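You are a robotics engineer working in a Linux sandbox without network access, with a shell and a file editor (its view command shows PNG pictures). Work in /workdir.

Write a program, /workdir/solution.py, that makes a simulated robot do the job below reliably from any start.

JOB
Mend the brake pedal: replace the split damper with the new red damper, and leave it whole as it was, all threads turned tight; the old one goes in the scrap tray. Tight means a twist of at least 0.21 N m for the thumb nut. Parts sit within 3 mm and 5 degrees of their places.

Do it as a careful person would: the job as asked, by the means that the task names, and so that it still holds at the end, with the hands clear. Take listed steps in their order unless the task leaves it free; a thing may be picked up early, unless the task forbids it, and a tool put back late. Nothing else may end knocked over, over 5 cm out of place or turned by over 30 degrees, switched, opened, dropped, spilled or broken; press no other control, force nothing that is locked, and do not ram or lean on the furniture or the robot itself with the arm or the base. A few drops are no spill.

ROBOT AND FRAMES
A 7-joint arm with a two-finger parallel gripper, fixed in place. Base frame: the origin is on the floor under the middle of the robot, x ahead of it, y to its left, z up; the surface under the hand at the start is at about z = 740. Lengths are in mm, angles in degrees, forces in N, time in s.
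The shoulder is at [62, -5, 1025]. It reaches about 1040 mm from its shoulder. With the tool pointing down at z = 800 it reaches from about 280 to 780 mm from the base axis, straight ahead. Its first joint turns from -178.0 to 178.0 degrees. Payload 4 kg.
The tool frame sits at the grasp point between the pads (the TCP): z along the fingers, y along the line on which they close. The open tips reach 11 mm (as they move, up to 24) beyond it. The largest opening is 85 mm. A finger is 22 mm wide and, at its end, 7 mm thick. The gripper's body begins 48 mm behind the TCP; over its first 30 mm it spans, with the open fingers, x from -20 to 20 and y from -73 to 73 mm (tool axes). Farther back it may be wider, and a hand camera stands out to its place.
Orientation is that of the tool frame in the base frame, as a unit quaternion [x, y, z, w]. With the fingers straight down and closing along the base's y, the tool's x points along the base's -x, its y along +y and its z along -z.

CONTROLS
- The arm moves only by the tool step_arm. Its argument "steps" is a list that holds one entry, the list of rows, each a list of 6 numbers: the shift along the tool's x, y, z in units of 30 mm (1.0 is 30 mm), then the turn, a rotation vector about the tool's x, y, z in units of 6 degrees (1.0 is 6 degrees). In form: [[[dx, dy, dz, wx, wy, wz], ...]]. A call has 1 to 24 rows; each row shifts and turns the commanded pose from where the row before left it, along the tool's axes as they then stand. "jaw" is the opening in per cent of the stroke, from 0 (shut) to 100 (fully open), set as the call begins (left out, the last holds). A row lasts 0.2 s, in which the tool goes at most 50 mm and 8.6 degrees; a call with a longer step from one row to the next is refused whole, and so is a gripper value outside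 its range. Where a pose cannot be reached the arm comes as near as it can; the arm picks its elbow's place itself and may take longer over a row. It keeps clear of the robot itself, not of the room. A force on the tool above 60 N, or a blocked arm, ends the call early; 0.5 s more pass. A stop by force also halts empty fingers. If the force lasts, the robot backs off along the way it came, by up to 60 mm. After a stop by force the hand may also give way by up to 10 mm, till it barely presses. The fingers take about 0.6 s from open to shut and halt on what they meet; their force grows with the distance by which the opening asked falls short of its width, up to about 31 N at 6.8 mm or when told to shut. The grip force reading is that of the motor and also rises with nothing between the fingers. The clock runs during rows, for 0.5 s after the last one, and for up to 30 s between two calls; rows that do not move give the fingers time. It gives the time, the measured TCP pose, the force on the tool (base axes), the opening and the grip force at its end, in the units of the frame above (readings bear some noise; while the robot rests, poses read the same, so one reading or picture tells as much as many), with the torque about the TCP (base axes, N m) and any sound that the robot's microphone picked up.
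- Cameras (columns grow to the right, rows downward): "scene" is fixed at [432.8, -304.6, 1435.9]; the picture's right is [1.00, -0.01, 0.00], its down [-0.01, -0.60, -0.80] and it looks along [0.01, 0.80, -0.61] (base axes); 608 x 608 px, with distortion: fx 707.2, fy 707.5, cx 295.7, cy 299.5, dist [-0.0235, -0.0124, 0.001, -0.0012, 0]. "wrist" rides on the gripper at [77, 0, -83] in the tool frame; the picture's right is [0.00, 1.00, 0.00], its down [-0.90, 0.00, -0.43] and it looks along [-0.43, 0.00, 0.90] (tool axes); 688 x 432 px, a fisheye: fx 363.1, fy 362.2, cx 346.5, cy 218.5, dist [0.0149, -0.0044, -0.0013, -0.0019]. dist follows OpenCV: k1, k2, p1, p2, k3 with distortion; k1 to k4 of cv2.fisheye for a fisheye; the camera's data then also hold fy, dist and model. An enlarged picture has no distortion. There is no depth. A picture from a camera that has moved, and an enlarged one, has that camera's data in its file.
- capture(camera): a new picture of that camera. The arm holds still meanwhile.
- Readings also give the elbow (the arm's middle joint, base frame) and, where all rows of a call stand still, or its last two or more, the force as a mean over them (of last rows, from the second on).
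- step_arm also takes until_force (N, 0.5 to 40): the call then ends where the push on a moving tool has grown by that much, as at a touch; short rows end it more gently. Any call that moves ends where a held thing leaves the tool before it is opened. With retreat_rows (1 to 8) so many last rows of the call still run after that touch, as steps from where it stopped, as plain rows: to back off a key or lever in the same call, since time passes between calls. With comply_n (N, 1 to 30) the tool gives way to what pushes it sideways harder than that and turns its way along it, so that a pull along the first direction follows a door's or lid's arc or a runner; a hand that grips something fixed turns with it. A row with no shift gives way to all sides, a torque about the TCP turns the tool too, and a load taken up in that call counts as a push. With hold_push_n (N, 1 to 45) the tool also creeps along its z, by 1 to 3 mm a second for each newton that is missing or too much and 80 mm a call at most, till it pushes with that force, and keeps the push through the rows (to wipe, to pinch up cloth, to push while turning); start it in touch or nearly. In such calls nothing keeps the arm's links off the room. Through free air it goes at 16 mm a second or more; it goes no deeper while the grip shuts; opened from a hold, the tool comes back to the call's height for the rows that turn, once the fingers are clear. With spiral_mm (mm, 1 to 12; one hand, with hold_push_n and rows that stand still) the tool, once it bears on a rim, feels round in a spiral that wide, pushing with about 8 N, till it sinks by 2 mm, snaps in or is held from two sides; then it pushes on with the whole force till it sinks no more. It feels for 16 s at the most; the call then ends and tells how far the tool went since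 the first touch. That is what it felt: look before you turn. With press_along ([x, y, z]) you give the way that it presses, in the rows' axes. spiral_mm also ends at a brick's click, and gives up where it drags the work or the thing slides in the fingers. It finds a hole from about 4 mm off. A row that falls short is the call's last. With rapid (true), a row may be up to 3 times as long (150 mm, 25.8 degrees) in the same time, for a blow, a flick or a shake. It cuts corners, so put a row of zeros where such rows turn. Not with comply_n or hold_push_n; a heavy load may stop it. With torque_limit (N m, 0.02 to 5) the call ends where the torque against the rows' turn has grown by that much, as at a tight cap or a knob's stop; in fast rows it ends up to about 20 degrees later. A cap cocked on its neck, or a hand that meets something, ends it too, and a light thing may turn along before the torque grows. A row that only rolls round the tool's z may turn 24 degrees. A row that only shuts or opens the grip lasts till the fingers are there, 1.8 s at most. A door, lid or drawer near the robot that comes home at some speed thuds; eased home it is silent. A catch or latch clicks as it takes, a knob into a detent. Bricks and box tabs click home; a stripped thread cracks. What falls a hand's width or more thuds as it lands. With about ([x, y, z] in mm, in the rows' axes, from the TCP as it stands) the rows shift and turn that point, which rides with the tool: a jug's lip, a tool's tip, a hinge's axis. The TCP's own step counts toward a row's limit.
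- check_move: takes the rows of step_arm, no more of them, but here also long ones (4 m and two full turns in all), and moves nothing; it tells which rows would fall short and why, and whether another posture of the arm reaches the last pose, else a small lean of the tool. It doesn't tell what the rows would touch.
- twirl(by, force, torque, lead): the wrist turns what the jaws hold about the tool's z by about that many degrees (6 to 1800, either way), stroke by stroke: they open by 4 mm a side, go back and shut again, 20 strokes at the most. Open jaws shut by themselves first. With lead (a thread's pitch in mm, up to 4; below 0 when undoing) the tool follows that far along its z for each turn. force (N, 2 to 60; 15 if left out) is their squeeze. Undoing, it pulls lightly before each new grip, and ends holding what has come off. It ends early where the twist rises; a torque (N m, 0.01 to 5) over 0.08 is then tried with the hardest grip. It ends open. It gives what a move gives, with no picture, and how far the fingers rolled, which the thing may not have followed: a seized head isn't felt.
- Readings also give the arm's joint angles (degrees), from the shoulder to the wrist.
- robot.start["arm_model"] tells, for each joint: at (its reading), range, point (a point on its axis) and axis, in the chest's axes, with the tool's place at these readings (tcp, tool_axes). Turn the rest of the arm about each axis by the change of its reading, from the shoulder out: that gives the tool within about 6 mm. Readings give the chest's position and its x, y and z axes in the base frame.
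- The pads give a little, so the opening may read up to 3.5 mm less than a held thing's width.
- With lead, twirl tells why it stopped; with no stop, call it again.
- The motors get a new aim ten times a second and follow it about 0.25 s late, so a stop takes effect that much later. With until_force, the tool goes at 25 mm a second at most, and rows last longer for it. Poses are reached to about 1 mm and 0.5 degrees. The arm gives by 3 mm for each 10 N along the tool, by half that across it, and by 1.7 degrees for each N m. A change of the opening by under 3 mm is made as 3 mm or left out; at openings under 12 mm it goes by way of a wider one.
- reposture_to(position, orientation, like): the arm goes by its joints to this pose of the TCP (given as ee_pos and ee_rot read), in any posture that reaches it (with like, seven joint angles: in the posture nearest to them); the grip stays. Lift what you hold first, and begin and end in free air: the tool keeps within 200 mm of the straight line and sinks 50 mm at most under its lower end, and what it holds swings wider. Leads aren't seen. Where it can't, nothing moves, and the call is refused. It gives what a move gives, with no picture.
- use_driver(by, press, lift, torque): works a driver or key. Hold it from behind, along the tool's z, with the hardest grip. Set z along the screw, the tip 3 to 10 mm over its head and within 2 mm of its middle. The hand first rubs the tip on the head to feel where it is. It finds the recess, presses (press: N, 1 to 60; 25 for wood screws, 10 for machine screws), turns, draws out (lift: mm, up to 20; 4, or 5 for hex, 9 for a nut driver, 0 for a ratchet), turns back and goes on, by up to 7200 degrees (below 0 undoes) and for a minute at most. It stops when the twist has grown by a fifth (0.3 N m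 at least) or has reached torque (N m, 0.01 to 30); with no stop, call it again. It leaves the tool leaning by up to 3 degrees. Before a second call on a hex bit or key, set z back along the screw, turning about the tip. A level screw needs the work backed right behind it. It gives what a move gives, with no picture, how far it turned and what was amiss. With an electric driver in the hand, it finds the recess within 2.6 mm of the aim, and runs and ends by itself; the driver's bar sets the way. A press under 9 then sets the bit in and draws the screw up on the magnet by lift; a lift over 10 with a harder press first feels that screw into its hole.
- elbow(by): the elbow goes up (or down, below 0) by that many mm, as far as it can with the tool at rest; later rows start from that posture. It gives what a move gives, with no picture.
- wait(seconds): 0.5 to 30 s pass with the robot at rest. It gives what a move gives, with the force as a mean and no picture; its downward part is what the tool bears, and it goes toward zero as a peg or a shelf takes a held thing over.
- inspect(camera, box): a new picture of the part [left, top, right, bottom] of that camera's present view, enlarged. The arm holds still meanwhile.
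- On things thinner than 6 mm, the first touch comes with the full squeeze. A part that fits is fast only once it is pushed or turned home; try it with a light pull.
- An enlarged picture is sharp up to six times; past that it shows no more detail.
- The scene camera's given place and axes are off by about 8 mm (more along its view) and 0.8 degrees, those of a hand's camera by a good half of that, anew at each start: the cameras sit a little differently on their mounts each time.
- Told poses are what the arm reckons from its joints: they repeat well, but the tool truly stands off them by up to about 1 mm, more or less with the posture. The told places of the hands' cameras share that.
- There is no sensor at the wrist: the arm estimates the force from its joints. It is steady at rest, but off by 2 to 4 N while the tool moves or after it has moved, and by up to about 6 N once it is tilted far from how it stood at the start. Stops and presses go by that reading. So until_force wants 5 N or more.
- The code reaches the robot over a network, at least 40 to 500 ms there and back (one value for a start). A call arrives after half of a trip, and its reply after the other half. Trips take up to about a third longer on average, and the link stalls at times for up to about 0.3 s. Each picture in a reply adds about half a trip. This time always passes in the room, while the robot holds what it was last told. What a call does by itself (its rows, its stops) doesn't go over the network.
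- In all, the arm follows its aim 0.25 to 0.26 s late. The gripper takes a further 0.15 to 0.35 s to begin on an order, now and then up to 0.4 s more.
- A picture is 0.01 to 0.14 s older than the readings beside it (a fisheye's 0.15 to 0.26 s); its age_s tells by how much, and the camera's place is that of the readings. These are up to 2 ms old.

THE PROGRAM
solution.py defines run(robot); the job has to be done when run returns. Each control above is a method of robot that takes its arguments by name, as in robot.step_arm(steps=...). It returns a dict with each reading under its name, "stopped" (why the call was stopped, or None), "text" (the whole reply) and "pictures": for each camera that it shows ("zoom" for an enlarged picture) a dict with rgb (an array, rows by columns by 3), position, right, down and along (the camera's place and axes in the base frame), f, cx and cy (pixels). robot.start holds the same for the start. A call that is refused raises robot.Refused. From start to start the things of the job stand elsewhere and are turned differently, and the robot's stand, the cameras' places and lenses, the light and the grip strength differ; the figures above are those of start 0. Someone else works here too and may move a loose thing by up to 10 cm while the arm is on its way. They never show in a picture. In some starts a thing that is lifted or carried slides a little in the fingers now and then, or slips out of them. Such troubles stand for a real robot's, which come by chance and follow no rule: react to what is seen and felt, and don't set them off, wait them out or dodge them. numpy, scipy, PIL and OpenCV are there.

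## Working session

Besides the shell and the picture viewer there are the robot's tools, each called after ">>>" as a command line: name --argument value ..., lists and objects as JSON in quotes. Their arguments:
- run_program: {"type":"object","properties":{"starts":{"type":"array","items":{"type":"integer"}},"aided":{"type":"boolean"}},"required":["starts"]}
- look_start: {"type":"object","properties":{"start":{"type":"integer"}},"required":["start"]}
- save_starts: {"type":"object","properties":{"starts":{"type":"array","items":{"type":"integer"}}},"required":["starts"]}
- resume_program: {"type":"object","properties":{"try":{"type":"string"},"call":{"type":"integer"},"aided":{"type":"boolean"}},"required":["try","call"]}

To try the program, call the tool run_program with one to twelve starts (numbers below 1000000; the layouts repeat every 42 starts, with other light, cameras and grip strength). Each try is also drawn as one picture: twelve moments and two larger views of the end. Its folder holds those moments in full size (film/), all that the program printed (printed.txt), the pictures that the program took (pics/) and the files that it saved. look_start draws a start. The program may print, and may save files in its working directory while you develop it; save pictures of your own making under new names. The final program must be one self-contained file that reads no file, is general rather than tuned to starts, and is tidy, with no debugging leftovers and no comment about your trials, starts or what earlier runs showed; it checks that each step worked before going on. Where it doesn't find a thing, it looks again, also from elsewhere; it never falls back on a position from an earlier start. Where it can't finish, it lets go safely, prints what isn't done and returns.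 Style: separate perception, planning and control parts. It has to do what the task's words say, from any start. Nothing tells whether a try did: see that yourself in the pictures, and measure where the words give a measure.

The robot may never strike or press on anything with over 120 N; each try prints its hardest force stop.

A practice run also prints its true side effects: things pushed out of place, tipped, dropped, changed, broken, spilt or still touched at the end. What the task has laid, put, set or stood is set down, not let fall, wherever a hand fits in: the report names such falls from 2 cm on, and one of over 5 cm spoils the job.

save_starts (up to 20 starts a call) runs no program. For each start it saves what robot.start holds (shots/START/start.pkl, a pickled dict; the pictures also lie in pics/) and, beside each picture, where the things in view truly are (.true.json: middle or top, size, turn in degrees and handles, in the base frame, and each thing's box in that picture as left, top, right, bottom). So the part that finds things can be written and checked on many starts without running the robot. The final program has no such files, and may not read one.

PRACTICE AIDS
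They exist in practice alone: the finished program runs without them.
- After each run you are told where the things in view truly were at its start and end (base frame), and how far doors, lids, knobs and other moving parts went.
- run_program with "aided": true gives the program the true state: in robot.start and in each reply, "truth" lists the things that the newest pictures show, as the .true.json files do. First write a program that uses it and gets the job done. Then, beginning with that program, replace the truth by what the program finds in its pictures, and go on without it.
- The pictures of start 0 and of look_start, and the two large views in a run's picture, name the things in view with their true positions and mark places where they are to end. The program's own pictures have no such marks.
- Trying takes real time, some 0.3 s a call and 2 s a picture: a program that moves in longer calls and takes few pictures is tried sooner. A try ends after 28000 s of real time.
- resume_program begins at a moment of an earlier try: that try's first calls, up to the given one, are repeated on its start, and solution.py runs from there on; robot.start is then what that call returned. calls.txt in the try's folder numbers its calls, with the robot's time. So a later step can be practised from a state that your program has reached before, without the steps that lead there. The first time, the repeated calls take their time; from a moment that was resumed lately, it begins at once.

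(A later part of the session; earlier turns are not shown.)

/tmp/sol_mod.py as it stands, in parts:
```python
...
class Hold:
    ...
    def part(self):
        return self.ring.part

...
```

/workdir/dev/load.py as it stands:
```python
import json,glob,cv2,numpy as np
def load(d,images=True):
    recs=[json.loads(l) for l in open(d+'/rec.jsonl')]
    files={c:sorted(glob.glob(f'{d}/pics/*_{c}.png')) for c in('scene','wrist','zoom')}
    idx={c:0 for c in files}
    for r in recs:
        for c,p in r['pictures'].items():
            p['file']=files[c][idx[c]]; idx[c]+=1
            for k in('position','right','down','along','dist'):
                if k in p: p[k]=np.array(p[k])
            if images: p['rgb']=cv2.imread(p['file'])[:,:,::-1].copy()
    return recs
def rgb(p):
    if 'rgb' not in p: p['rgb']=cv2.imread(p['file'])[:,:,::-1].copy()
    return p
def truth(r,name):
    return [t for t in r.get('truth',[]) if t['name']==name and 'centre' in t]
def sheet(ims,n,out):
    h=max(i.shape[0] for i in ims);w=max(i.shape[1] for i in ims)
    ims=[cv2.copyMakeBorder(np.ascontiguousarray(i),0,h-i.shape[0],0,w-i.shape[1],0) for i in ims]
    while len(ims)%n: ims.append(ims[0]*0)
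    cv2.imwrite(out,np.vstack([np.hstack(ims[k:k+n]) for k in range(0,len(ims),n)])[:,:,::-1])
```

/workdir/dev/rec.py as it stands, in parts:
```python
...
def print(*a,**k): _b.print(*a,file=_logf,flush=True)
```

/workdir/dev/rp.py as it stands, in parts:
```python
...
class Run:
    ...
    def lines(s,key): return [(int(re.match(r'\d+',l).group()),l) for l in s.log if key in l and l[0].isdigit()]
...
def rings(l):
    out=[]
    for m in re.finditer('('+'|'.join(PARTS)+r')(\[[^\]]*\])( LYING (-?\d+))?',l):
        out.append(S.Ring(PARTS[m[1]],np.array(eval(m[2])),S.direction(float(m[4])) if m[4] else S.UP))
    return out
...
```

```bash
cd /workdir && cat > /tmp/t_lat.py <<'EOF'
import sys; sys.path.insert(0,'dev')
from rp import *; from sol_mod import *
for d in sorted(glob.glob('runs/024_*'))+['runs/019_start20','runs/019_start25']:
    R=Run(d); out=[]
    for n,l in R.lines('find_held'):
        ring=rings(l)[0]; p,A,w=R.R[n-1]['pose']
        if p[2]<945: continue
        loc=(ring.centre-p)@A
        out.append('%s %.1f'%(''.join(x[0] for x in ring.part.name.split()),loc[1]))
    print(d[5:],np.round(R.mount,1),*out,sep=' | ')
for d,a in (('024_start38',182),('024_start15',180)):
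    R=Run(d)
    for r in R.R[a-1:a+6]:
        if 'ee_pos' in r: print(r['n'],r['ee_pos'],np.round(Rot.from_quat(r['ee_rot']).as_euler('ZYX',degrees=True),1),r['ft_force'])
EOF
python /tmp/t_lat.py
```

```text
024_start11 | [ 2.6 -3.   3.2  0.  -0.1 -0.2] | rd 0.5 | ls 0.4 | yd -0.6 | us -0.1 | cs -0.6 | bc -0.5 | tn -0.3
024_start13 | [-5.8 -3.9  1.4 -0.3 -0.4 -0.4] | rd 0.6 | ls 0.6 | yd -0.1 | us 0.4 | cs -0.0 | bc 0.2 | tn -0.1
024_start15 | [-0.4  0.  -1.  -0.3  0.4 -0.4] | rd 1.3 | rd 1.2 | ls -0.6 | yd 1.8 | us -0.8 | cs 1.3 | bc -0.3 | tn 0.2
024_start3 | [-1.  -4.8 -3.4  0.1  0.1 -0.1] | rd -0.5 | ls -0.6 | yd 0.2 | us -0.8 | cs 0.1 | bc 0.1 | tn -0.2
024_start30 | [0. 0. 0. 0. 0. 0.]
024_start31 | [-0.3  4.1 -0.3 -0.5  0.  -0.6] | rd -0.7 | ls -1.0 | yd -0.8 | us -0.7 | cs -0.7 | bc -1.1 | tn -0.4
024_start37 | [-3.2  2.3  4.6  0.3  0.4 -0.5] | rd -0.4 | ls 0.1 | yd -0.2 | us -0.0 | cs 0.6 | bc 0.2 | tn -0.1
024_start38 | [-5.1  1.   3.1 -0.1 -0.  -0.2] | rd -0.3
019_start20 | [ 2.1  2.  -4.7  0.2  0.2 -0.3] | rd -0.8 | ls -0.6 | yd -1.8 | us -0.6 | cs -0.5 | bc -1.1 | tn -1.3
019_start25 | [  0.8   0.6 -13.1  -0.1  -0.2   0.3] | rd -0.7 | ls -0.6 | yd -0.1 | us 0.1
181 [402.8, 63.4, 950.3] [ 100.1  -40.2 -179.9] [0.1, -0.9, -0.8]
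184 [395.8, 100.8, 950.3] [ 100.6  -40.2 -179.9] [0.2, -1.6, -1.2]
185 [395.5, 100.6, 938.5] [100.4 -40.  179.7] [0.5, -0.3, -0.2]
186 [396.5, 100.2, 927.3] [100.4 -40.  179.7] [-0.5, -0.1, 1.1]
187 [396.6, 99.8, 950.6] [ 100.1  -40.2 -179.9] [-0.9, -0.1, -0.5]
179 [370.9, -42.9, 949.7] [  92.9  -40.  -179.7] [-2.8, 1.8, 1.5]
182 [369.1, -3.6, 950.0] [ 92.5 -39.6 179.9] [-1.5, 0.9, -1.0]
183 [368.5, -3.3, 938.5] [  92.2  -40.  -179.6] [-1.5, 2.6, 1.5]
184 [369.6, -3.0, 927.2] [  92.3  -40.  -179.7] [-2.7, 2.9, 1.1]
185 [369.6, -3.3, 950.4] [ 93.  -40.1 179.9] [-2.0, 1.3, -0.1]
```

```bash
cd /workdir && wc -l src/*.py && ls dev && ls tries 2>/dev/null | tail -30
```

```text
   19 src/a_head.py
  112 src/b_geometry.py
  166 src/c_models.py
  404 src/d_perception.py
  358 src/e_planning.py
  226 src/f_control.py
  234 src/g_scout.py
  279 src/h_job.py
 1798 total
build.py
collect.py
drop.py
ed.py
good_018.py
layouts.py
lg.sh
load.py
rec.py
rectify.py
rp.py
show.py
t_calib.py
t_plan.py
t_ring.py
t_tip.py
tr.py
wrap.py
x_stuck.py
x_tol.py
```

```bash
cd /workdir && cat src/a_head.py src/b_geometry.py src/c_models.py
```

```text
"""Mends the brake pedal: the split damper on its rod is replaced by the new red one.

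The thumb nut is unscrewed, the rings above the damper are lifted off and parked on bare
table, and the split damper is set down in the scrap tray. The red damper and the rings
then go back on in their order, and the nut is screwed tight.

Lengths are in mm and angles in degrees, in the robot's base frame unless said otherwise.
"""

from contextlib import suppress
from dataclasses import dataclass, replace
from functools import cache, cached_property

import cv2
import numpy as np
from scipy.optimize import least_squares
from scipy.spatial.transform import Rotation


# ======================================================================================
# Geometry
# ======================================================================================

UP = np.array([0.0, 0.0, 1.0])


def direction(azimuth):
    """The level unit vector at this azimuth, or one for each of several."""
    angle = np.radians(azimuth)
    return np.stack([np.cos(angle), np.sin(angle), np.zeros_like(angle)], axis=-1)


def azimuth_of(vector):
    return float(np.degrees(np.arctan2(vector[1], vector[0])))


def nearest_turn(angle, reference):
    """The angle, shifted by whole turns to lie nearest to the reference."""
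    return reference + (angle - reference + 180.0) % 360.0 - 180.0


def turned(points, angle):
    """The points, turned about the vertical through the origin."""
    return np.asarray(points) @ np.array([direction(angle), direction(angle + 90.0), UP])


def at_height(point, z):
    return np.array([point[0], point[1], z], float)


def level_distance(points, other=(0.0, 0.0)):
    points = np.asarray(points)
    return np.hypot(points[..., 0] - other[0], points[..., 1] - other[1])


def unit(vectors):
    return vectors / (np.linalg.norm(vectors, axis=-1, keepdims=True) + 1e-12)


def circle(radius, count):
    return radius * direction(np.arange(count) * 360.0 / count)


def lattice(xs, ys, zs):
    """All points with these coordinates."""
    return np.stack(np.meshgrid(xs, ys, zs, indexing="ij"), -1).reshape(-1, 3).astype(float)


def places_around(centre, reach, step):
    """Level lattice points within reach of the centre."""
    ticks = step * np.arange(-(reach // step), reach // step + 1)
    offsets = lattice(ticks, ticks, 0.0)
    return centre + offsets[level_distance(offsets) <= reach]


def tool_axes(heading, tilt):
    """The tool's axes as columns. At tilt 0 the fingers point down and the hand camera
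    stands out toward the heading; the tilt swings the fingertips toward the heading."""
    ahead, angle = direction(heading), np.radians(tilt)
    x = ahead * np.cos(angle) + UP * np.sin(angle)
    z = ahead * np.sin(angle) - UP * np.cos(angle)
    return np.column_stack([x, np.cross(z, x), z])


@dataclass(frozen=True, eq=False)
class Pose:
    """A tool pose with level jaws. The swing is the heading, counted from the direction
    away from the robot; it is not wrapped, so it tells which way round to turn."""
    position: np.ndarray
    swing: float
    tilt: float

    @property
    def heading(self):
        return azimuth_of(self.position) + self.swing

    @cached_property
    def axes(self):
        return tool_axes(self.heading, self.tilt)

    def to_room(self, tool_points):
        return self.position + tool_points @ self.axes.T

    def shifted(self, shift):
        """The same orientation at another position."""
        return pose_at(self.position + shift, self.heading, self.tilt, self.swing)

    def raised(self, by):
        return self.shifted(by * UP)

    def at_height(self, z):
        return self.raised(z - self.position[2])

    def toward(self, other, share):
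        """A pose part of the way to the other, on an arc round the robot."""
        def polar(pose):
            return np.array([level_distance(pose.position), azimuth_of(pose.position),
                             pose.position[2], pose.swing, pose.tilt])
        radius, azimuth, z, swing, tilt = polar(self) + share * (polar(other) - polar(self))
        return Pose(radius * direction(azimuth) + z * UP, swing, tilt)


def pose_at(position, heading, tilt, near_swing=0.0):
    return Pose(position, nearest_turn(heading - azimuth_of(position), near_swing), tilt)


def pose_placing(tool_point, place, heading, tilt):
    """The pose that brings a point given in the tool frame to a place in the room."""
    return pose_at(place - tool_axes(heading, tilt) @ tool_point, heading, tilt)


# ======================================================================================
# Models of the things and of the hand
# ======================================================================================

TABLE_Z = 740.0
PLATE_Z = TABLE_Z + 9.0          # top of the pedal's base plate
SEAT_Z = TABLE_Z + 46.0          # where the lowest ring rests
ROD_TIP_Z = TABLE_Z + 161.0
TRAY_FLOOR_Z = TABLE_Z + 4.0
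TRAY_RIM_Z = TABLE_Z + 25.0
TALL_Z = TABLE_Z + 270.0         # height assumed for unknown things on the table
ROD_RADIUS, ROD_CHAMFER = 4.0, 1.0
BORE_RADIUS = 4.5


@dataclass(frozen=True, eq=False)
class Part:
    """One of the rings that belong on the pedal's rod."""
    name: str
    colour: str
    diameter: float
    height: float
    rubber: bool = False

    @property
    def radius(self):
        return self.diameter / 2


SPLIT_DAMPER = Part("split damper", "brown", 27.5, 20.0, rubber=True)
RED_DAMPER = Part("red damper", "red", 27.5, 20.0, rubber=True)
UPPER_RINGS = (Part("lower spacer", "silver", 31.5, 9.0),
               Part("yellow damper", "yellow", 27.5, 20.0, rubber=True),
               Part("upper spacer", "silver", 31.5, 9.0),
               Part("coil spring", "blue", 27.5, 32.0),
               Part("brass collar", "yellow", 23.8, 12.0))
NUT = Part("thumb nut", "black", 30.8, 14.0)
THREAD_PITCH = 1.25


@dataclass(frozen=True, eq=False)
class Ring:
    """A part at a place."""
    part: Part
    centre: np.ndarray
    axis: np.ndarray

    @property
    def upright(self):
        return abs(self.axis[2]) > 0.7

    @property
    def half_height(self):
        return self.part.height / 2 if self.upright else self.part.radius

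    @property
    def foot(self):
        return self.centre - self.half_height * UP

    @property
    def top(self):
        return self.centre + self.half_height * UP

    def block(self):
        if self.upright:
            return Block(self.top, 0.0, 0.0, 0.0, self.part.radius)
        return Block(self.top, azimuth_of(self.axis), self.part.height / 2, self.part.radius)


def standing(part, foot):
    return Ring(part, foot + part.height / 2 * UP, UP)


@dataclass(frozen=True, eq=False)
class Block:
    """A solid that reaches from its level top down to the table. Its ground plan is a
    rectangle, widened all round by the rounding."""
    top: np.ndarray
    turn: float
    half_length: float
    half_width: float
    rounding: float = 0.0

    def gap_in_plan(self, points):
        beyond = (np.abs(turned(points - self.top, -self.turn)[..., :2])
                  - (self.half_length, self.half_width))
        return (np.linalg.norm(np.maximum(beyond, 0), axis=-1)
                + np.minimum(beyond.max(axis=-1), 0) - self.rounding)

    def gap(self, points):
        return np.maximum(self.gap_in_plan(points), points[..., 2] - self.top[2])

    def corners(self):
        length, width = self.half_length + self.rounding, self.half_width + self.rounding
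        return self.top + turned(lattice((-length, length), (-width, width),
                                         (TABLE_Z - self.top[2], 0.0)), self.turn)


@dataclass(frozen=True, eq=False)
class Placement:
    """Where the pedal or the tray stands: its origin, at z = 0, and its turn."""
    origin: np.ndarray
    turn: float

    def to_room(self, points):
        return self.origin + turned(points, self.turn)

    def block(self, x_from, x_to, y_from, y_to, top_z):
        top = self.to_room([(x_from + x_to) / 2, (y_from + y_to) / 2, top_z])
        return Block(top, self.turn, (x_to - x_from) / 2, (y_to - y_from) / 2)


# Boxes as (x from, x to, y from, y to, top z). The pedal's origin is its rod, and its
# lever lies toward -x; the tray's origin is its middle.
PEDAL_PLATE = (-196, 60, -44, 44, PLATE_Z)
PEDAL_LEVER = ((-200, -150, -14, 14, TABLE_Z + 100), (-278, -195, -32, 32, TABLE_Z + 150))
PEDAL_BOXES = (PEDAL_PLATE, *PEDAL_LEVER,
               (-188, 34, 24, 28, TABLE_Z + 31), (-188, 34, -28, -24, TABLE_Z + 31),
               (-178, -105, 24, 28, TABLE_Z + 56), (-178, -105, -28, -24, TABLE_Z + 56),
               (-18, 18, -24, 24, SEAT_Z), (-152, -132, -24, 24, TABLE_Z + 52))
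TRAY_BODY = (-65, 65, -55, 55, TRAY_RIM_Z)
TRAY_BOXES = ((-65, 65, -55, 55, TRAY_FLOOR_Z),
              (-65, 65, 49, 55, TRAY_RIM_Z), (-65, 65, -55, -49, TRAY_RIM_Z),
              (59, 65, -55, 55, TRAY_RIM_Z), (-65, -59, -55, 55, TRAY_RIM_Z))

CAMERA_IN_TOOL = np.array([77.0, 0.0, -83.0])
WRIST_IN_TOOL = np.array([0.0, 0.0, -309.5])
PAD_HALF_WIDTH = 11.0
FULL_OPENING = 85.0


def fingertip_reach(opening):
    """How far the fingertips reach beyond the TCP; they swing forward as they close."""
    link, pivot_offset, shut_reach = 57.15, 5.0, 24.3
    return shut_reach - link + np.sqrt(link ** 2 - (opening / 2 - pivot_offset) ** 2)


def finger_pieces(opening):
    """Surface points of the fingers' convex pieces, in the tool frame."""
    inner, tip = opening / 2, fingertip_reach(opening)
    sections = ((PAD_HALF_WIDTH, [(inner, tip), (inner + 7, tip), (inner + 9, tip - 18),
                                  (inner + 17, tip - 37), (inner, tip - 37)]),
                (15.0, [(inner + 2, tip - 37), (inner + 18, tip - 37), (inner + 32, tip - 47),
                        (inner + 32, tip - 56), (inner + 2, tip - 56)]),
                (20.0, [(inner, tip - 48), (inner + 16, tip - 48), (inner + 32, tip - 58),
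                        (70, -76), (40, -95), (0, -95), (0, -50)]))
    pieces = []
    for half_width, corners in sections:
        edge = np.concatenate([np.linspace(a, b, 5, endpoint=False)
                               for a, b in zip(corners, corners[1:] + corners[:1])])
        for side in (-1, 1):
            pieces.append(np.array([(x, side * y, z) for y, z in edge
                                    for x in np.linspace(-half_width, half_width, 5)]))
    return pieces


@cache
def hand_points(opening):
    """Surface points of the fingers, the hand's body, its cameras and the wrist."""
    wrist = [circle(45.0, 12) + z * UP for z in np.arange(-100.0, -360.0, -25.0)]
    camera = lattice((55, 80, 102), (-20, 0, 20), (-82, -118))
    sensor = lattice((40, 80), (-45, 0, 45), (-140, -170))
    plug = lattice((-54, -31), (-17, 17), (-84, -121))
    return np.concatenate(finger_pieces(opening) + wrist + [camera, sensor, plug])
```

```bash
cd /workdir && cat src/d_perception.py
```

```text
# ======================================================================================
# Perception
# ======================================================================================

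def ramp(values, zero_at, one_at):
    return np.clip((values - zero_at) / (one_at - zero_at), 0.0, 1.0)


def best_found(finds):
    """The best of several pairs of a thing and its score."""
    return max(finds, key=lambda found: found[1])


def neutral(red, blue):
    return ramp(np.hypot(red - 0.2, blue - 0.15), 0.19, 0.11)


# How much a tone is like each colour. A tone is log(R/G), log(B/G) and log(G), each
# less the table's value, which takes out the exposure and the colour cast.
COLOURS = {
    "table": lambda red, blue, light: ramp(np.hypot(red, blue), 0.17, 0.09),
    "black": lambda red, blue, light: neutral(red, blue) * ramp(light, -0.1, -0.35),
    "silver": lambda red, blue, light: neutral(red, blue) * ramp(light, -0.5, -0.25),
    "red": lambda red, blue, light: ramp(red, 0.55, 0.8) * ramp(blue, -0.5, -0.25),
    "brown": lambda red, blue, light: (ramp(red, 0.33, 0.48) * ramp(red, 1.0, 0.85)
                                       * ramp(blue, -0.4, -0.2)),
    "yellow": lambda red, blue, light: ramp(blue, -0.15, -0.4),
    "blue": lambda red, blue, light: ramp(blue - red, 0.15, 0.4),
}


class Camera:
    """The fisheye on the hand, or its enlarged and undistorted view. The mount is its true
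    shift and turn from the told pose, in the camera's own axes."""

    def __init__(self, data, mount=np.zeros(6)):
        told_axes = np.array([data["right"], data["down"], data["along"]], float)
        self.data = data
        self.eye = np.array(data["position"], float) + mount[:3] @ told_axes
        self.axes = Rotation.from_rotvec(mount[3:], degrees=True).as_matrix() @ told_axes

    def project(self, points):
        data = self.data
        local = (points - self.eye) @ self.axes.T
        if "dist" not in data:
            return local[..., :2] / local[..., 2:] * data["f"] + (data["cx"], data["cy"])
        off_axis = np.hypot(local[..., 0], local[..., 1]) + 1e-9
        angle = np.minimum(np.arctan2(off_axis, local[..., 2]), 1.35)
        bent = angle * np.polyval([*data["dist"][::-1], 1.0], angle ** 2)
        return (local[..., :2] * (bent / off_axis)[..., None] * (data["f"], data["fy"])
                + (data["cx"], data["cy"]))

    def project_outline(self, points, strokes):
        """Pixels, unit normals and pixel lengths of short strokes through the points."""
        pixels = self.project(points)
        along = self.project(points + strokes) - pixels
        return pixels, unit(along)[..., ::-1] * (1, -1), np.linalg.norm(along, axis=-1)

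    def pixel_size(self, point):
        return np.linalg.norm(point - self.eye) / self.data["f"]


def lookup(image, pixels):
    """The image's values at these pixels, interpolated; zero outside it."""
    flat = pixels.reshape(-1, 2).astype(np.float32)
    padded = np.pad(flat, ((0, 1024 - len(flat) % 1024), (0, 0))).reshape(-1, 1024, 2)
    values = cv2.remap(image, padded, None, cv2.INTER_LINEAR)
    return values.reshape(-1, *image.shape[2:])[:len(flat)].reshape(
        pixels.shape[:-1] + image.shape[2:])


class Picture:
    """A hand camera picture, with masks of the pixels that give a free view and of those
    that show the pedal or the tray."""

    def __init__(self, data, mount=np.zeros(6)):
        self.camera = Camera(data, mount)
        self.smooth = cv2.GaussianBlur(np.asarray(data["rgb"], np.float32), (0, 0), 0.8)
        self.free = np.zeros(self.smooth.shape[:2], np.float32)
        self.free[2:-2, 2:-2] = 1.0
        self.known = np.zeros_like(self.free)

    @cached_property
    def tones(self):
        red, green, blue = np.moveaxis(np.log(self.smooth + 6.0), -1, 0)
        tones = np.dstack([red - green, blue - green, green])
        greenish = tones[(np.maximum(red, blue) < green - 0.03) & (green > 4.0)]
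        if len(greenish) == 0:
            return tones
        table = np.median(greenish, axis=0)
        nearest = np.argsort(level_distance(greenish, table))[:len(greenish) // 2 + 1]
        return tones - np.median(greenish[nearest], axis=0)

    @cached_property
    def shades(self):
        """The colour channels on a scale on which edges are about equally plain in
        light and in shade."""
        return np.sqrt(self.smooth / 255.0)

    @cached_property
    def bare_table(self):
        """A layer whose only edges are those between the table and the things on it."""
        likeness = COLOURS["table"](*np.moveaxis(self.tones, -1, 0))
        return np.dstack([cv2.GaussianBlur(likeness, (0, 0), 1.0)] * 2)

    def _paint(self, mask, value, points, margin):
        hull = cv2.convexHull(np.round(self.camera.project(points)).astype(np.int32))
        cv2.fillConvexPoly(mask, hull, value)
        cv2.polylines(mask, [hull], True, value, 2 * margin)

    def hide(self, points, margin=4):
        """Leaves out what the convex hull of these points covers."""
        self._paint(self.free, 0.0, points, margin)

    def mark_known(self, points):
        self._paint(self.known, 1.0, points, 4)

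    def sees(self, points):
        return lookup(self.free, self.camera.project(points)) > 0.99

    def likeness(self, colour, points):
        """How much the points look like that colour, from 0 to 1; 0 where hidden."""
        pixels = self.camera.project(points)
        tones = np.moveaxis(lookup(self.tones, pixels), -1, 0)
        return COLOURS[colour](*tones) * lookup(self.free, pixels)

    def strangeness(self, points):
        """How much the points show something that is neither table, pedal nor tray."""
        pixels = self.camera.project(points)
        return ((lookup(self.free, pixels) - self.likeness("table", points))
                * (1.0 - lookup(self.known, pixels)))

    def contrast(self, points, strokes, span):
        """The change of colour across each stroke, between the span (pixels) on one side
        and on the other; 0 where hidden."""
        pixels, normals, _ = self.camera.project_outline(points, strokes)
        change = (lookup(self.shades, pixels + span * normals)
                  - lookup(self.shades, pixels - span * normals))
        return np.linalg.norm(change, axis=-1) * (lookup(self.free, pixels) > 0.99)

    def edge_support(self, points, strokes, span):
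        """The share of an outline, or of each of several, that lies on edges."""
        lengths = self.camera.project_outline(points, strokes)[2]
        change = self.contrast(points, strokes, span)
        return (change / (change + 0.05) * lengths).sum(axis=-1) / lengths.sum(axis=-1)

    def find_edges(self, layers, pixels, normals, reach):
        """How far along each normal the plainest edge in the layers lies, and how far to
        trust it."""
        step = 0.5
        offsets = np.arange(-reach - 1.0, reach + 1.01, step)
        profile = lookup(layers, pixels[:, None] + offsets[:, None] * normals[:, None])
        slopes = np.linalg.norm(profile[:, 2:] - profile[:, :-2], axis=-1)
        nearness = 1.0 - 0.4 * (offsets[2:-2] / reach) ** 2
        best = (slopes[:, 1:-1] * nearness).argmax(axis=1) + 1
        before, peak, after = (slopes[np.arange(len(best)), best + k] for k in (-1, 0, 1))
        between = np.clip((after - before) / (2 * (2 * peak - before - after) + 1e-9), -1, 1)
        trust = peak / (peak + 0.03) * (lookup(self.free, pixels) > 0.99)
        return offsets[best + 1] + step * between, trust


def fit_outline(picture, layers, outline, values, reach):
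    """Adjusts the values (in mm or degrees) until outline(values), a pair of points and
    strokes, lies on edges in the picture's layers. It starts within reach (pixels) of them."""
    values = np.array(values, float)
    for share in (1.0, 0.6, 0.35):
        points, strokes = outline(values)
        pixels, normals, lengths = picture.camera.project_outline(points, strokes)
        offsets, trust = picture.find_edges(layers, pixels, normals,
                                            max(1.5, round(share * reach)))
        trust = trust * lengths / lengths.mean()
        slopes = np.stack([((picture.camera.project(outline(values + 0.01 * nudge)[0])
                             - pixels) * normals).sum(axis=1) / 0.01
                           for nudge in np.eye(len(values))], axis=1)
        trust[np.abs(slopes).max(axis=1) > 50.0] = 0.0      # the point changed rims
        weights = trust
        for _ in range(6):
            normal_matrix = slopes.T @ (weights[:, None] * slopes) + 0.02 * np.eye(len(values))
            change = np.linalg.solve(normal_matrix, slopes.T @ (weights * offsets))
            weights = trust / (1.0 + ((offsets - slopes @ change) / 0.7) ** 2)
        values += change
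    return values


def ring_outline(part, centres, axis, eye, count=32):
    """The silhouette of a part at one centre or at several, as points and strokes."""
    centres = centres[..., None, :]
    across = unit(np.cross(axis, (0.6, 0.0, 0.8) if abs(axis[2]) > 0.7 else UP))
    spokes = circle(1.0, count) @ np.array([across, np.cross(axis, across), axis])
    sight = centres - eye
    near_end = -np.sign(sight @ axis)
    ends = np.where((spokes * sight).sum(axis=-1) > -part.radius, near_end, -near_end)
    rims = centres + part.radius * spokes + ends[..., None] * part.height / 2 * axis
    sides = np.repeat([-1.0, 1.0], 4)[:, None] * unit(np.cross(axis, sight))
    stations = np.tile([-0.36, -0.12, 0.12, 0.36], 2)[:, None] * part.height * axis
    flanks = centres + part.radius * sides + stations
    strokes = np.concatenate([np.cross(axis, spokes) * np.pi * part.diameter / count,
                              np.tile(axis * part.height / 4, (8, 1))])
    return np.concatenate([rims, flanks], axis=-2), strokes


def circle_outline(centres, radius, count=24):
    spokes = circle(radius, count)
    return centres[..., None, :] + spokes, np.cross(UP, spokes) * 2 * np.pi / count


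def box_outline(placement, box, margin, eye):
    """The silhouette of a box on the table, grown by the margin, as points and strokes."""
    x_from, x_to, y_from, y_to, top_z = box + margin * np.array([-1, 1, -1, 1, 0])
    corners = placement.to_room([(x_from, y_from, 0), (x_to, y_from, 0),
                                 (x_to, y_to, 0), (x_from, y_to, 0)])
    points, strokes = [], []
    for start, end in zip(corners, np.roll(corners, -1, axis=0)):
        faces_eye = np.cross(end - start, UP) @ (eye - start) > 0
        shares = np.linspace(0.08, 0.92, 14)[:, None]
        points.append(start + shares * (end - start) + (TABLE_Z if faces_eye else top_z) * UP)
        strokes.append(np.tile((end - start) / 14, (14, 1)))
    return np.concatenate(points), np.concatenate(strokes)


def border(box, margin, z):
    """Points round the ground plan of a box, by the margin outside it."""
    x_from, x_to, y_from, y_to, _ = box
    return np.concatenate([
        lattice(np.linspace(x_from + 15, x_to - 15, 5), (y_from - margin, y_to + margin), z),
        lattice((x_from - margin, x_to + margin), (y_from + 15, y_to - 15), z)])


# Patterns: the colours that points of a thing, in its own frame, should show.
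PEDAL_PATTERN = (("black", border(PEDAL_PLATE, -8, PLATE_Z)),
                 ("table", border(PEDAL_PLATE, 12, TABLE_Z)),
                 ("silver", np.array([(-150 - 10 * k, 0, TABLE_Z + 52 + 8 * k)
                                      for k in range(8)], float)))
TRAY_PATTERN = (("red", border(TRAY_BODY, -7, TRAY_RIM_Z - 8)),
                ("red", lattice((-30, 0, 30), (-25, 25), TRAY_FLOOR_Z)),
                ("table", border(TRAY_BODY, 12, TRAY_RIM_Z - 12)))


def find_box(picture, pattern, box, turns, centre, reach):
    """The placement near the centre that best shows the pattern, fitted to the box's
    edges, with its score from 0 to 1."""
    def scores(origins, turn):
        return np.prod([picture.likeness(colour, origins[:, None] + turned(points, turn))
                        .mean(axis=1) for colour, points in pattern], axis=0) ** (1 / 3)

    def best_of(origins_at, turns):
        options = [(scores(origins_at(turn), turn), turn) for turn in turns]
        values, turn = max(options, key=lambda option: option[0].max())
        return origins_at(turn)[values.argmax()], turn

    middles = places_around(at_height(centre, 0.0), reach, 10.0)
    patches = middles[:, None] + circle(22.0, 6) + PLATE_Z * UP
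    middles = middles[picture.likeness(pattern[0][0], patches).mean(axis=1) > 0.45]
    if len(middles) == 0:
        return None, 0.0
    middle_in_box = np.array([(box[0] + box[1]) / 2, 0.0, 0.0])
    origin, turn = best_of(lambda turn: middles - turned(middle_in_box, turn), turns)
    origin, turn = best_of(lambda _: places_around(origin, 12.0, 3.0),
                           turn + np.arange(-6.0, 6.1, 1.5))

    def placed(values):
        return Placement(at_height(values, 0.0), values[2])

    def outline(values):
        return box_outline(placed(values), box, values[3], picture.camera.eye)

    placement = placed(fit_outline(picture, picture.bare_table, outline, [*origin[:2], turn, 0.0],
                                   9.0 / picture.camera.pixel_size(at_height(origin, TABLE_Z))))
    return placement, float(scores(placement.origin[None], placement.turn)[0])


def find_pedal(picture, centre, reach):
    return find_box(picture, PEDAL_PATTERN, PEDAL_PLATE, np.arange(0, 360, 7.5), centre, reach)


def find_tray(picture, centre, reach):
    return find_box(picture, TRAY_PATTERN, TRAY_BODY, np.arange(0, 180, 10.0), centre, reach)


def chamfer_edges(tips):
    """The outlines of the two edges of the chamfer round the rod's tip."""
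    return (circle_outline(tips, ROD_RADIUS - ROD_CHAMFER),
            circle_outline(tips - ROD_CHAMFER * UP, ROD_RADIUS))


def find_rod_tip(close_up, near, reach):
    """The rod's tip near that place, told by its chamfer; None if it is not seen."""
    pixel_size = close_up.camera.pixel_size(at_height(near, ROD_TIP_Z))

    def scores(tips, span):
        shares = [ramp(close_up.contrast(*edge, span / pixel_size), 0.02, 0.06).mean(axis=-1)
                  for edge in chamfer_edges(tips)]
        return np.sqrt(shares[0] * shares[1])

    def outline(values):
        return [np.concatenate(pair) for pair in zip(*chamfer_edges(at_height(values, ROD_TIP_Z)))]

    tips = places_around(at_height(near, ROD_TIP_Z), reach, 0.35)
    fits = [fit_outline(close_up, close_up.shades, outline, tip[:2], 0.4 / pixel_size)
            for tip in tips[np.argsort(scores(tips, 0.3))[-6:]]]
    fits = np.array([at_height(fit, ROD_TIP_Z) for fit in fits])
    tip, score = best_found(zip(fits, scores(fits, 0.15)))
    return tip if score > 0.68 else None


def calibrate_mount(sightings, tip_guess):
    """The camera's mount and the rod tip's place that best explain the tip's pixels.
    The sightings are pairs of a picture's data and a pixel. Also gives the misses."""
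    def misses(values):
        tip = at_height(values[6:], ROD_TIP_Z)
        return np.array([Camera(data, values[:6]).project(tip) - pixel
                         for data, pixel in sightings])

    def residuals(values):
        return np.concatenate([misses(values).ravel() / 0.5,
                               values[:6] / (3.0, 3.0, 7.0, 0.35, 0.35, 0.35)])

    values = least_squares(residuals, [*np.zeros(6), *tip_guess[:2]],
                           loss="soft_l1", f_scale=2.0).x
    return values[:6], at_height(values[6:], ROD_TIP_Z), np.linalg.norm(misses(values), axis=1)


def ring_scores(picture, part, centres, axis, span):
    """How well the part, at each of the centres, explains the picture (0 to 1)."""
    points, strokes = ring_outline(part, centres, axis, picture.camera.eye)
    inside = points + 0.15 * (centres[:, None] - points)
    return (picture.likeness(part.colour, inside).mean(axis=1)
            * picture.edge_support(points, strokes, span))


def loose_scores(picture, part, centres, axis, span):
    """Like ring_scores, with further marks of a loose part: it is no piece of a larger
    thing, a standing one shows a dark bore, and a lying one stands out by its colour."""
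    points, _ = ring_outline(part, centres, axis, picture.camera.eye)
    outside = points + 6.0 * unit(points - centres[:, None])
    alone = ramp(picture.strangeness(outside).mean(axis=1), 0.5, 0.25)
    if part.colour in ("black", "silver"):      # the pedal's own edges mimic these
        alone *= 1.0 - 0.35 * lookup(picture.known, picture.camera.project(points)).mean(axis=1)
    if abs(axis[2]) > 0.7:
        tops = centres[:, None] + part.height / 2 * UP
        face, bore = (lookup(picture.tones, picture.camera.project(tops + circle(radius, 8)))[..., 2]
                      for radius in (0.65 * part.radius, 1.2))
        marks = 0.5 + 0.5 * ramp(np.sort(face, axis=1)[:, 1] - bore.mean(axis=1), 0.02, 0.25)
    else:
        marks = 1.0 - 0.6 * picture.likeness(part.colour, outside).mean(axis=1)
    return alone * marks * ring_scores(picture, part, centres, axis, span)


def find_part(picture, part, feet, step):
    """The part, standing or lying on one of these places (a lattice of that step), with
    its score from 0 to 1."""
    patches = feet[:, None] + circle(0.8 * part.radius, 8) + part.height / 2 * UP
    feet = feet[picture.likeness(part.colour, patches).mean(axis=1) > 0.15]
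    if len(feet) == 0:
        return None, 0.0
    span = max(1.5, 0.8 * step / picture.camera.pixel_size(feet.mean(axis=0)))

    def best_with(axis):
        centres = feet + Ring(part, UP, axis).half_height * UP
        scores = loose_scores(picture, part, centres, axis, span)
        return Ring(part, centres[scores.argmax()], axis), scores.max()

    lying, _ = best_found(best_with(direction(turn)) for turn in np.arange(0.0, 180.0, 15.0))
    fits = [refind_ring(picture, ring, 1.5 * step)[0] for ring in (best_with(UP)[0], lying)]
    return best_found((ring, loose_scores(picture, part, ring.centre[None], ring.axis, 1.2)[0])
                      for ring in fits)


def refind_ring(picture, ring, reach):
    """The ring, looked for within reach of its place and at its height, with its score."""
    centres = places_around(ring.centre, reach, 1.5 * picture.camera.pixel_size(ring.centre))
    scores = ring_scores(picture, ring.part, centres, ring.axis, 1.5)
    fits = [fit_ring(picture, replace(ring, centre=centre), 3.0)
            for centre in centres[np.argsort(scores)[-3:]]]
    return best_found((fit, ring_scores(picture, fit.part, fit.centre[None], fit.axis, 1.2)[0])
                      for fit in fits)


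def find_held(picture, ring):
    """The ring between the fingers, with the share of its visible outline that lies on
    edges. Its colour is not scored, since a bright ring mirrors the dark hand."""
    ring, _ = refind_ring(picture, ring, 6.0)
    points, strokes = ring_outline(ring.part, ring.centre, ring.axis, picture.camera.eye)
    visible = max(0.4, picture.sees(points[:-8]).mean())
    return ring, picture.edge_support(points, strokes, 1.2) / visible


def colour_share(picture, ring):
    """How much of the ring's top face shows its colour."""
    return picture.likeness(ring.part.colour, ring.top + circle(0.65 * ring.part.radius, 12)).mean()


def fit_ring(picture, ring, reach):
    """The ring, shifted and turned at its height to lie on the picture's edges."""
    def moved(values):
        return Ring(ring.part, ring.centre + at_height(values, 0.0), turned(ring.axis, values[2]))

    def outline(values):
        trial = moved(values)
        return ring_outline(ring.part, trial.centre, trial.axis, picture.camera.eye)

    return moved(fit_outline(picture, picture.shades, outline, np.zeros(3), reach))
```

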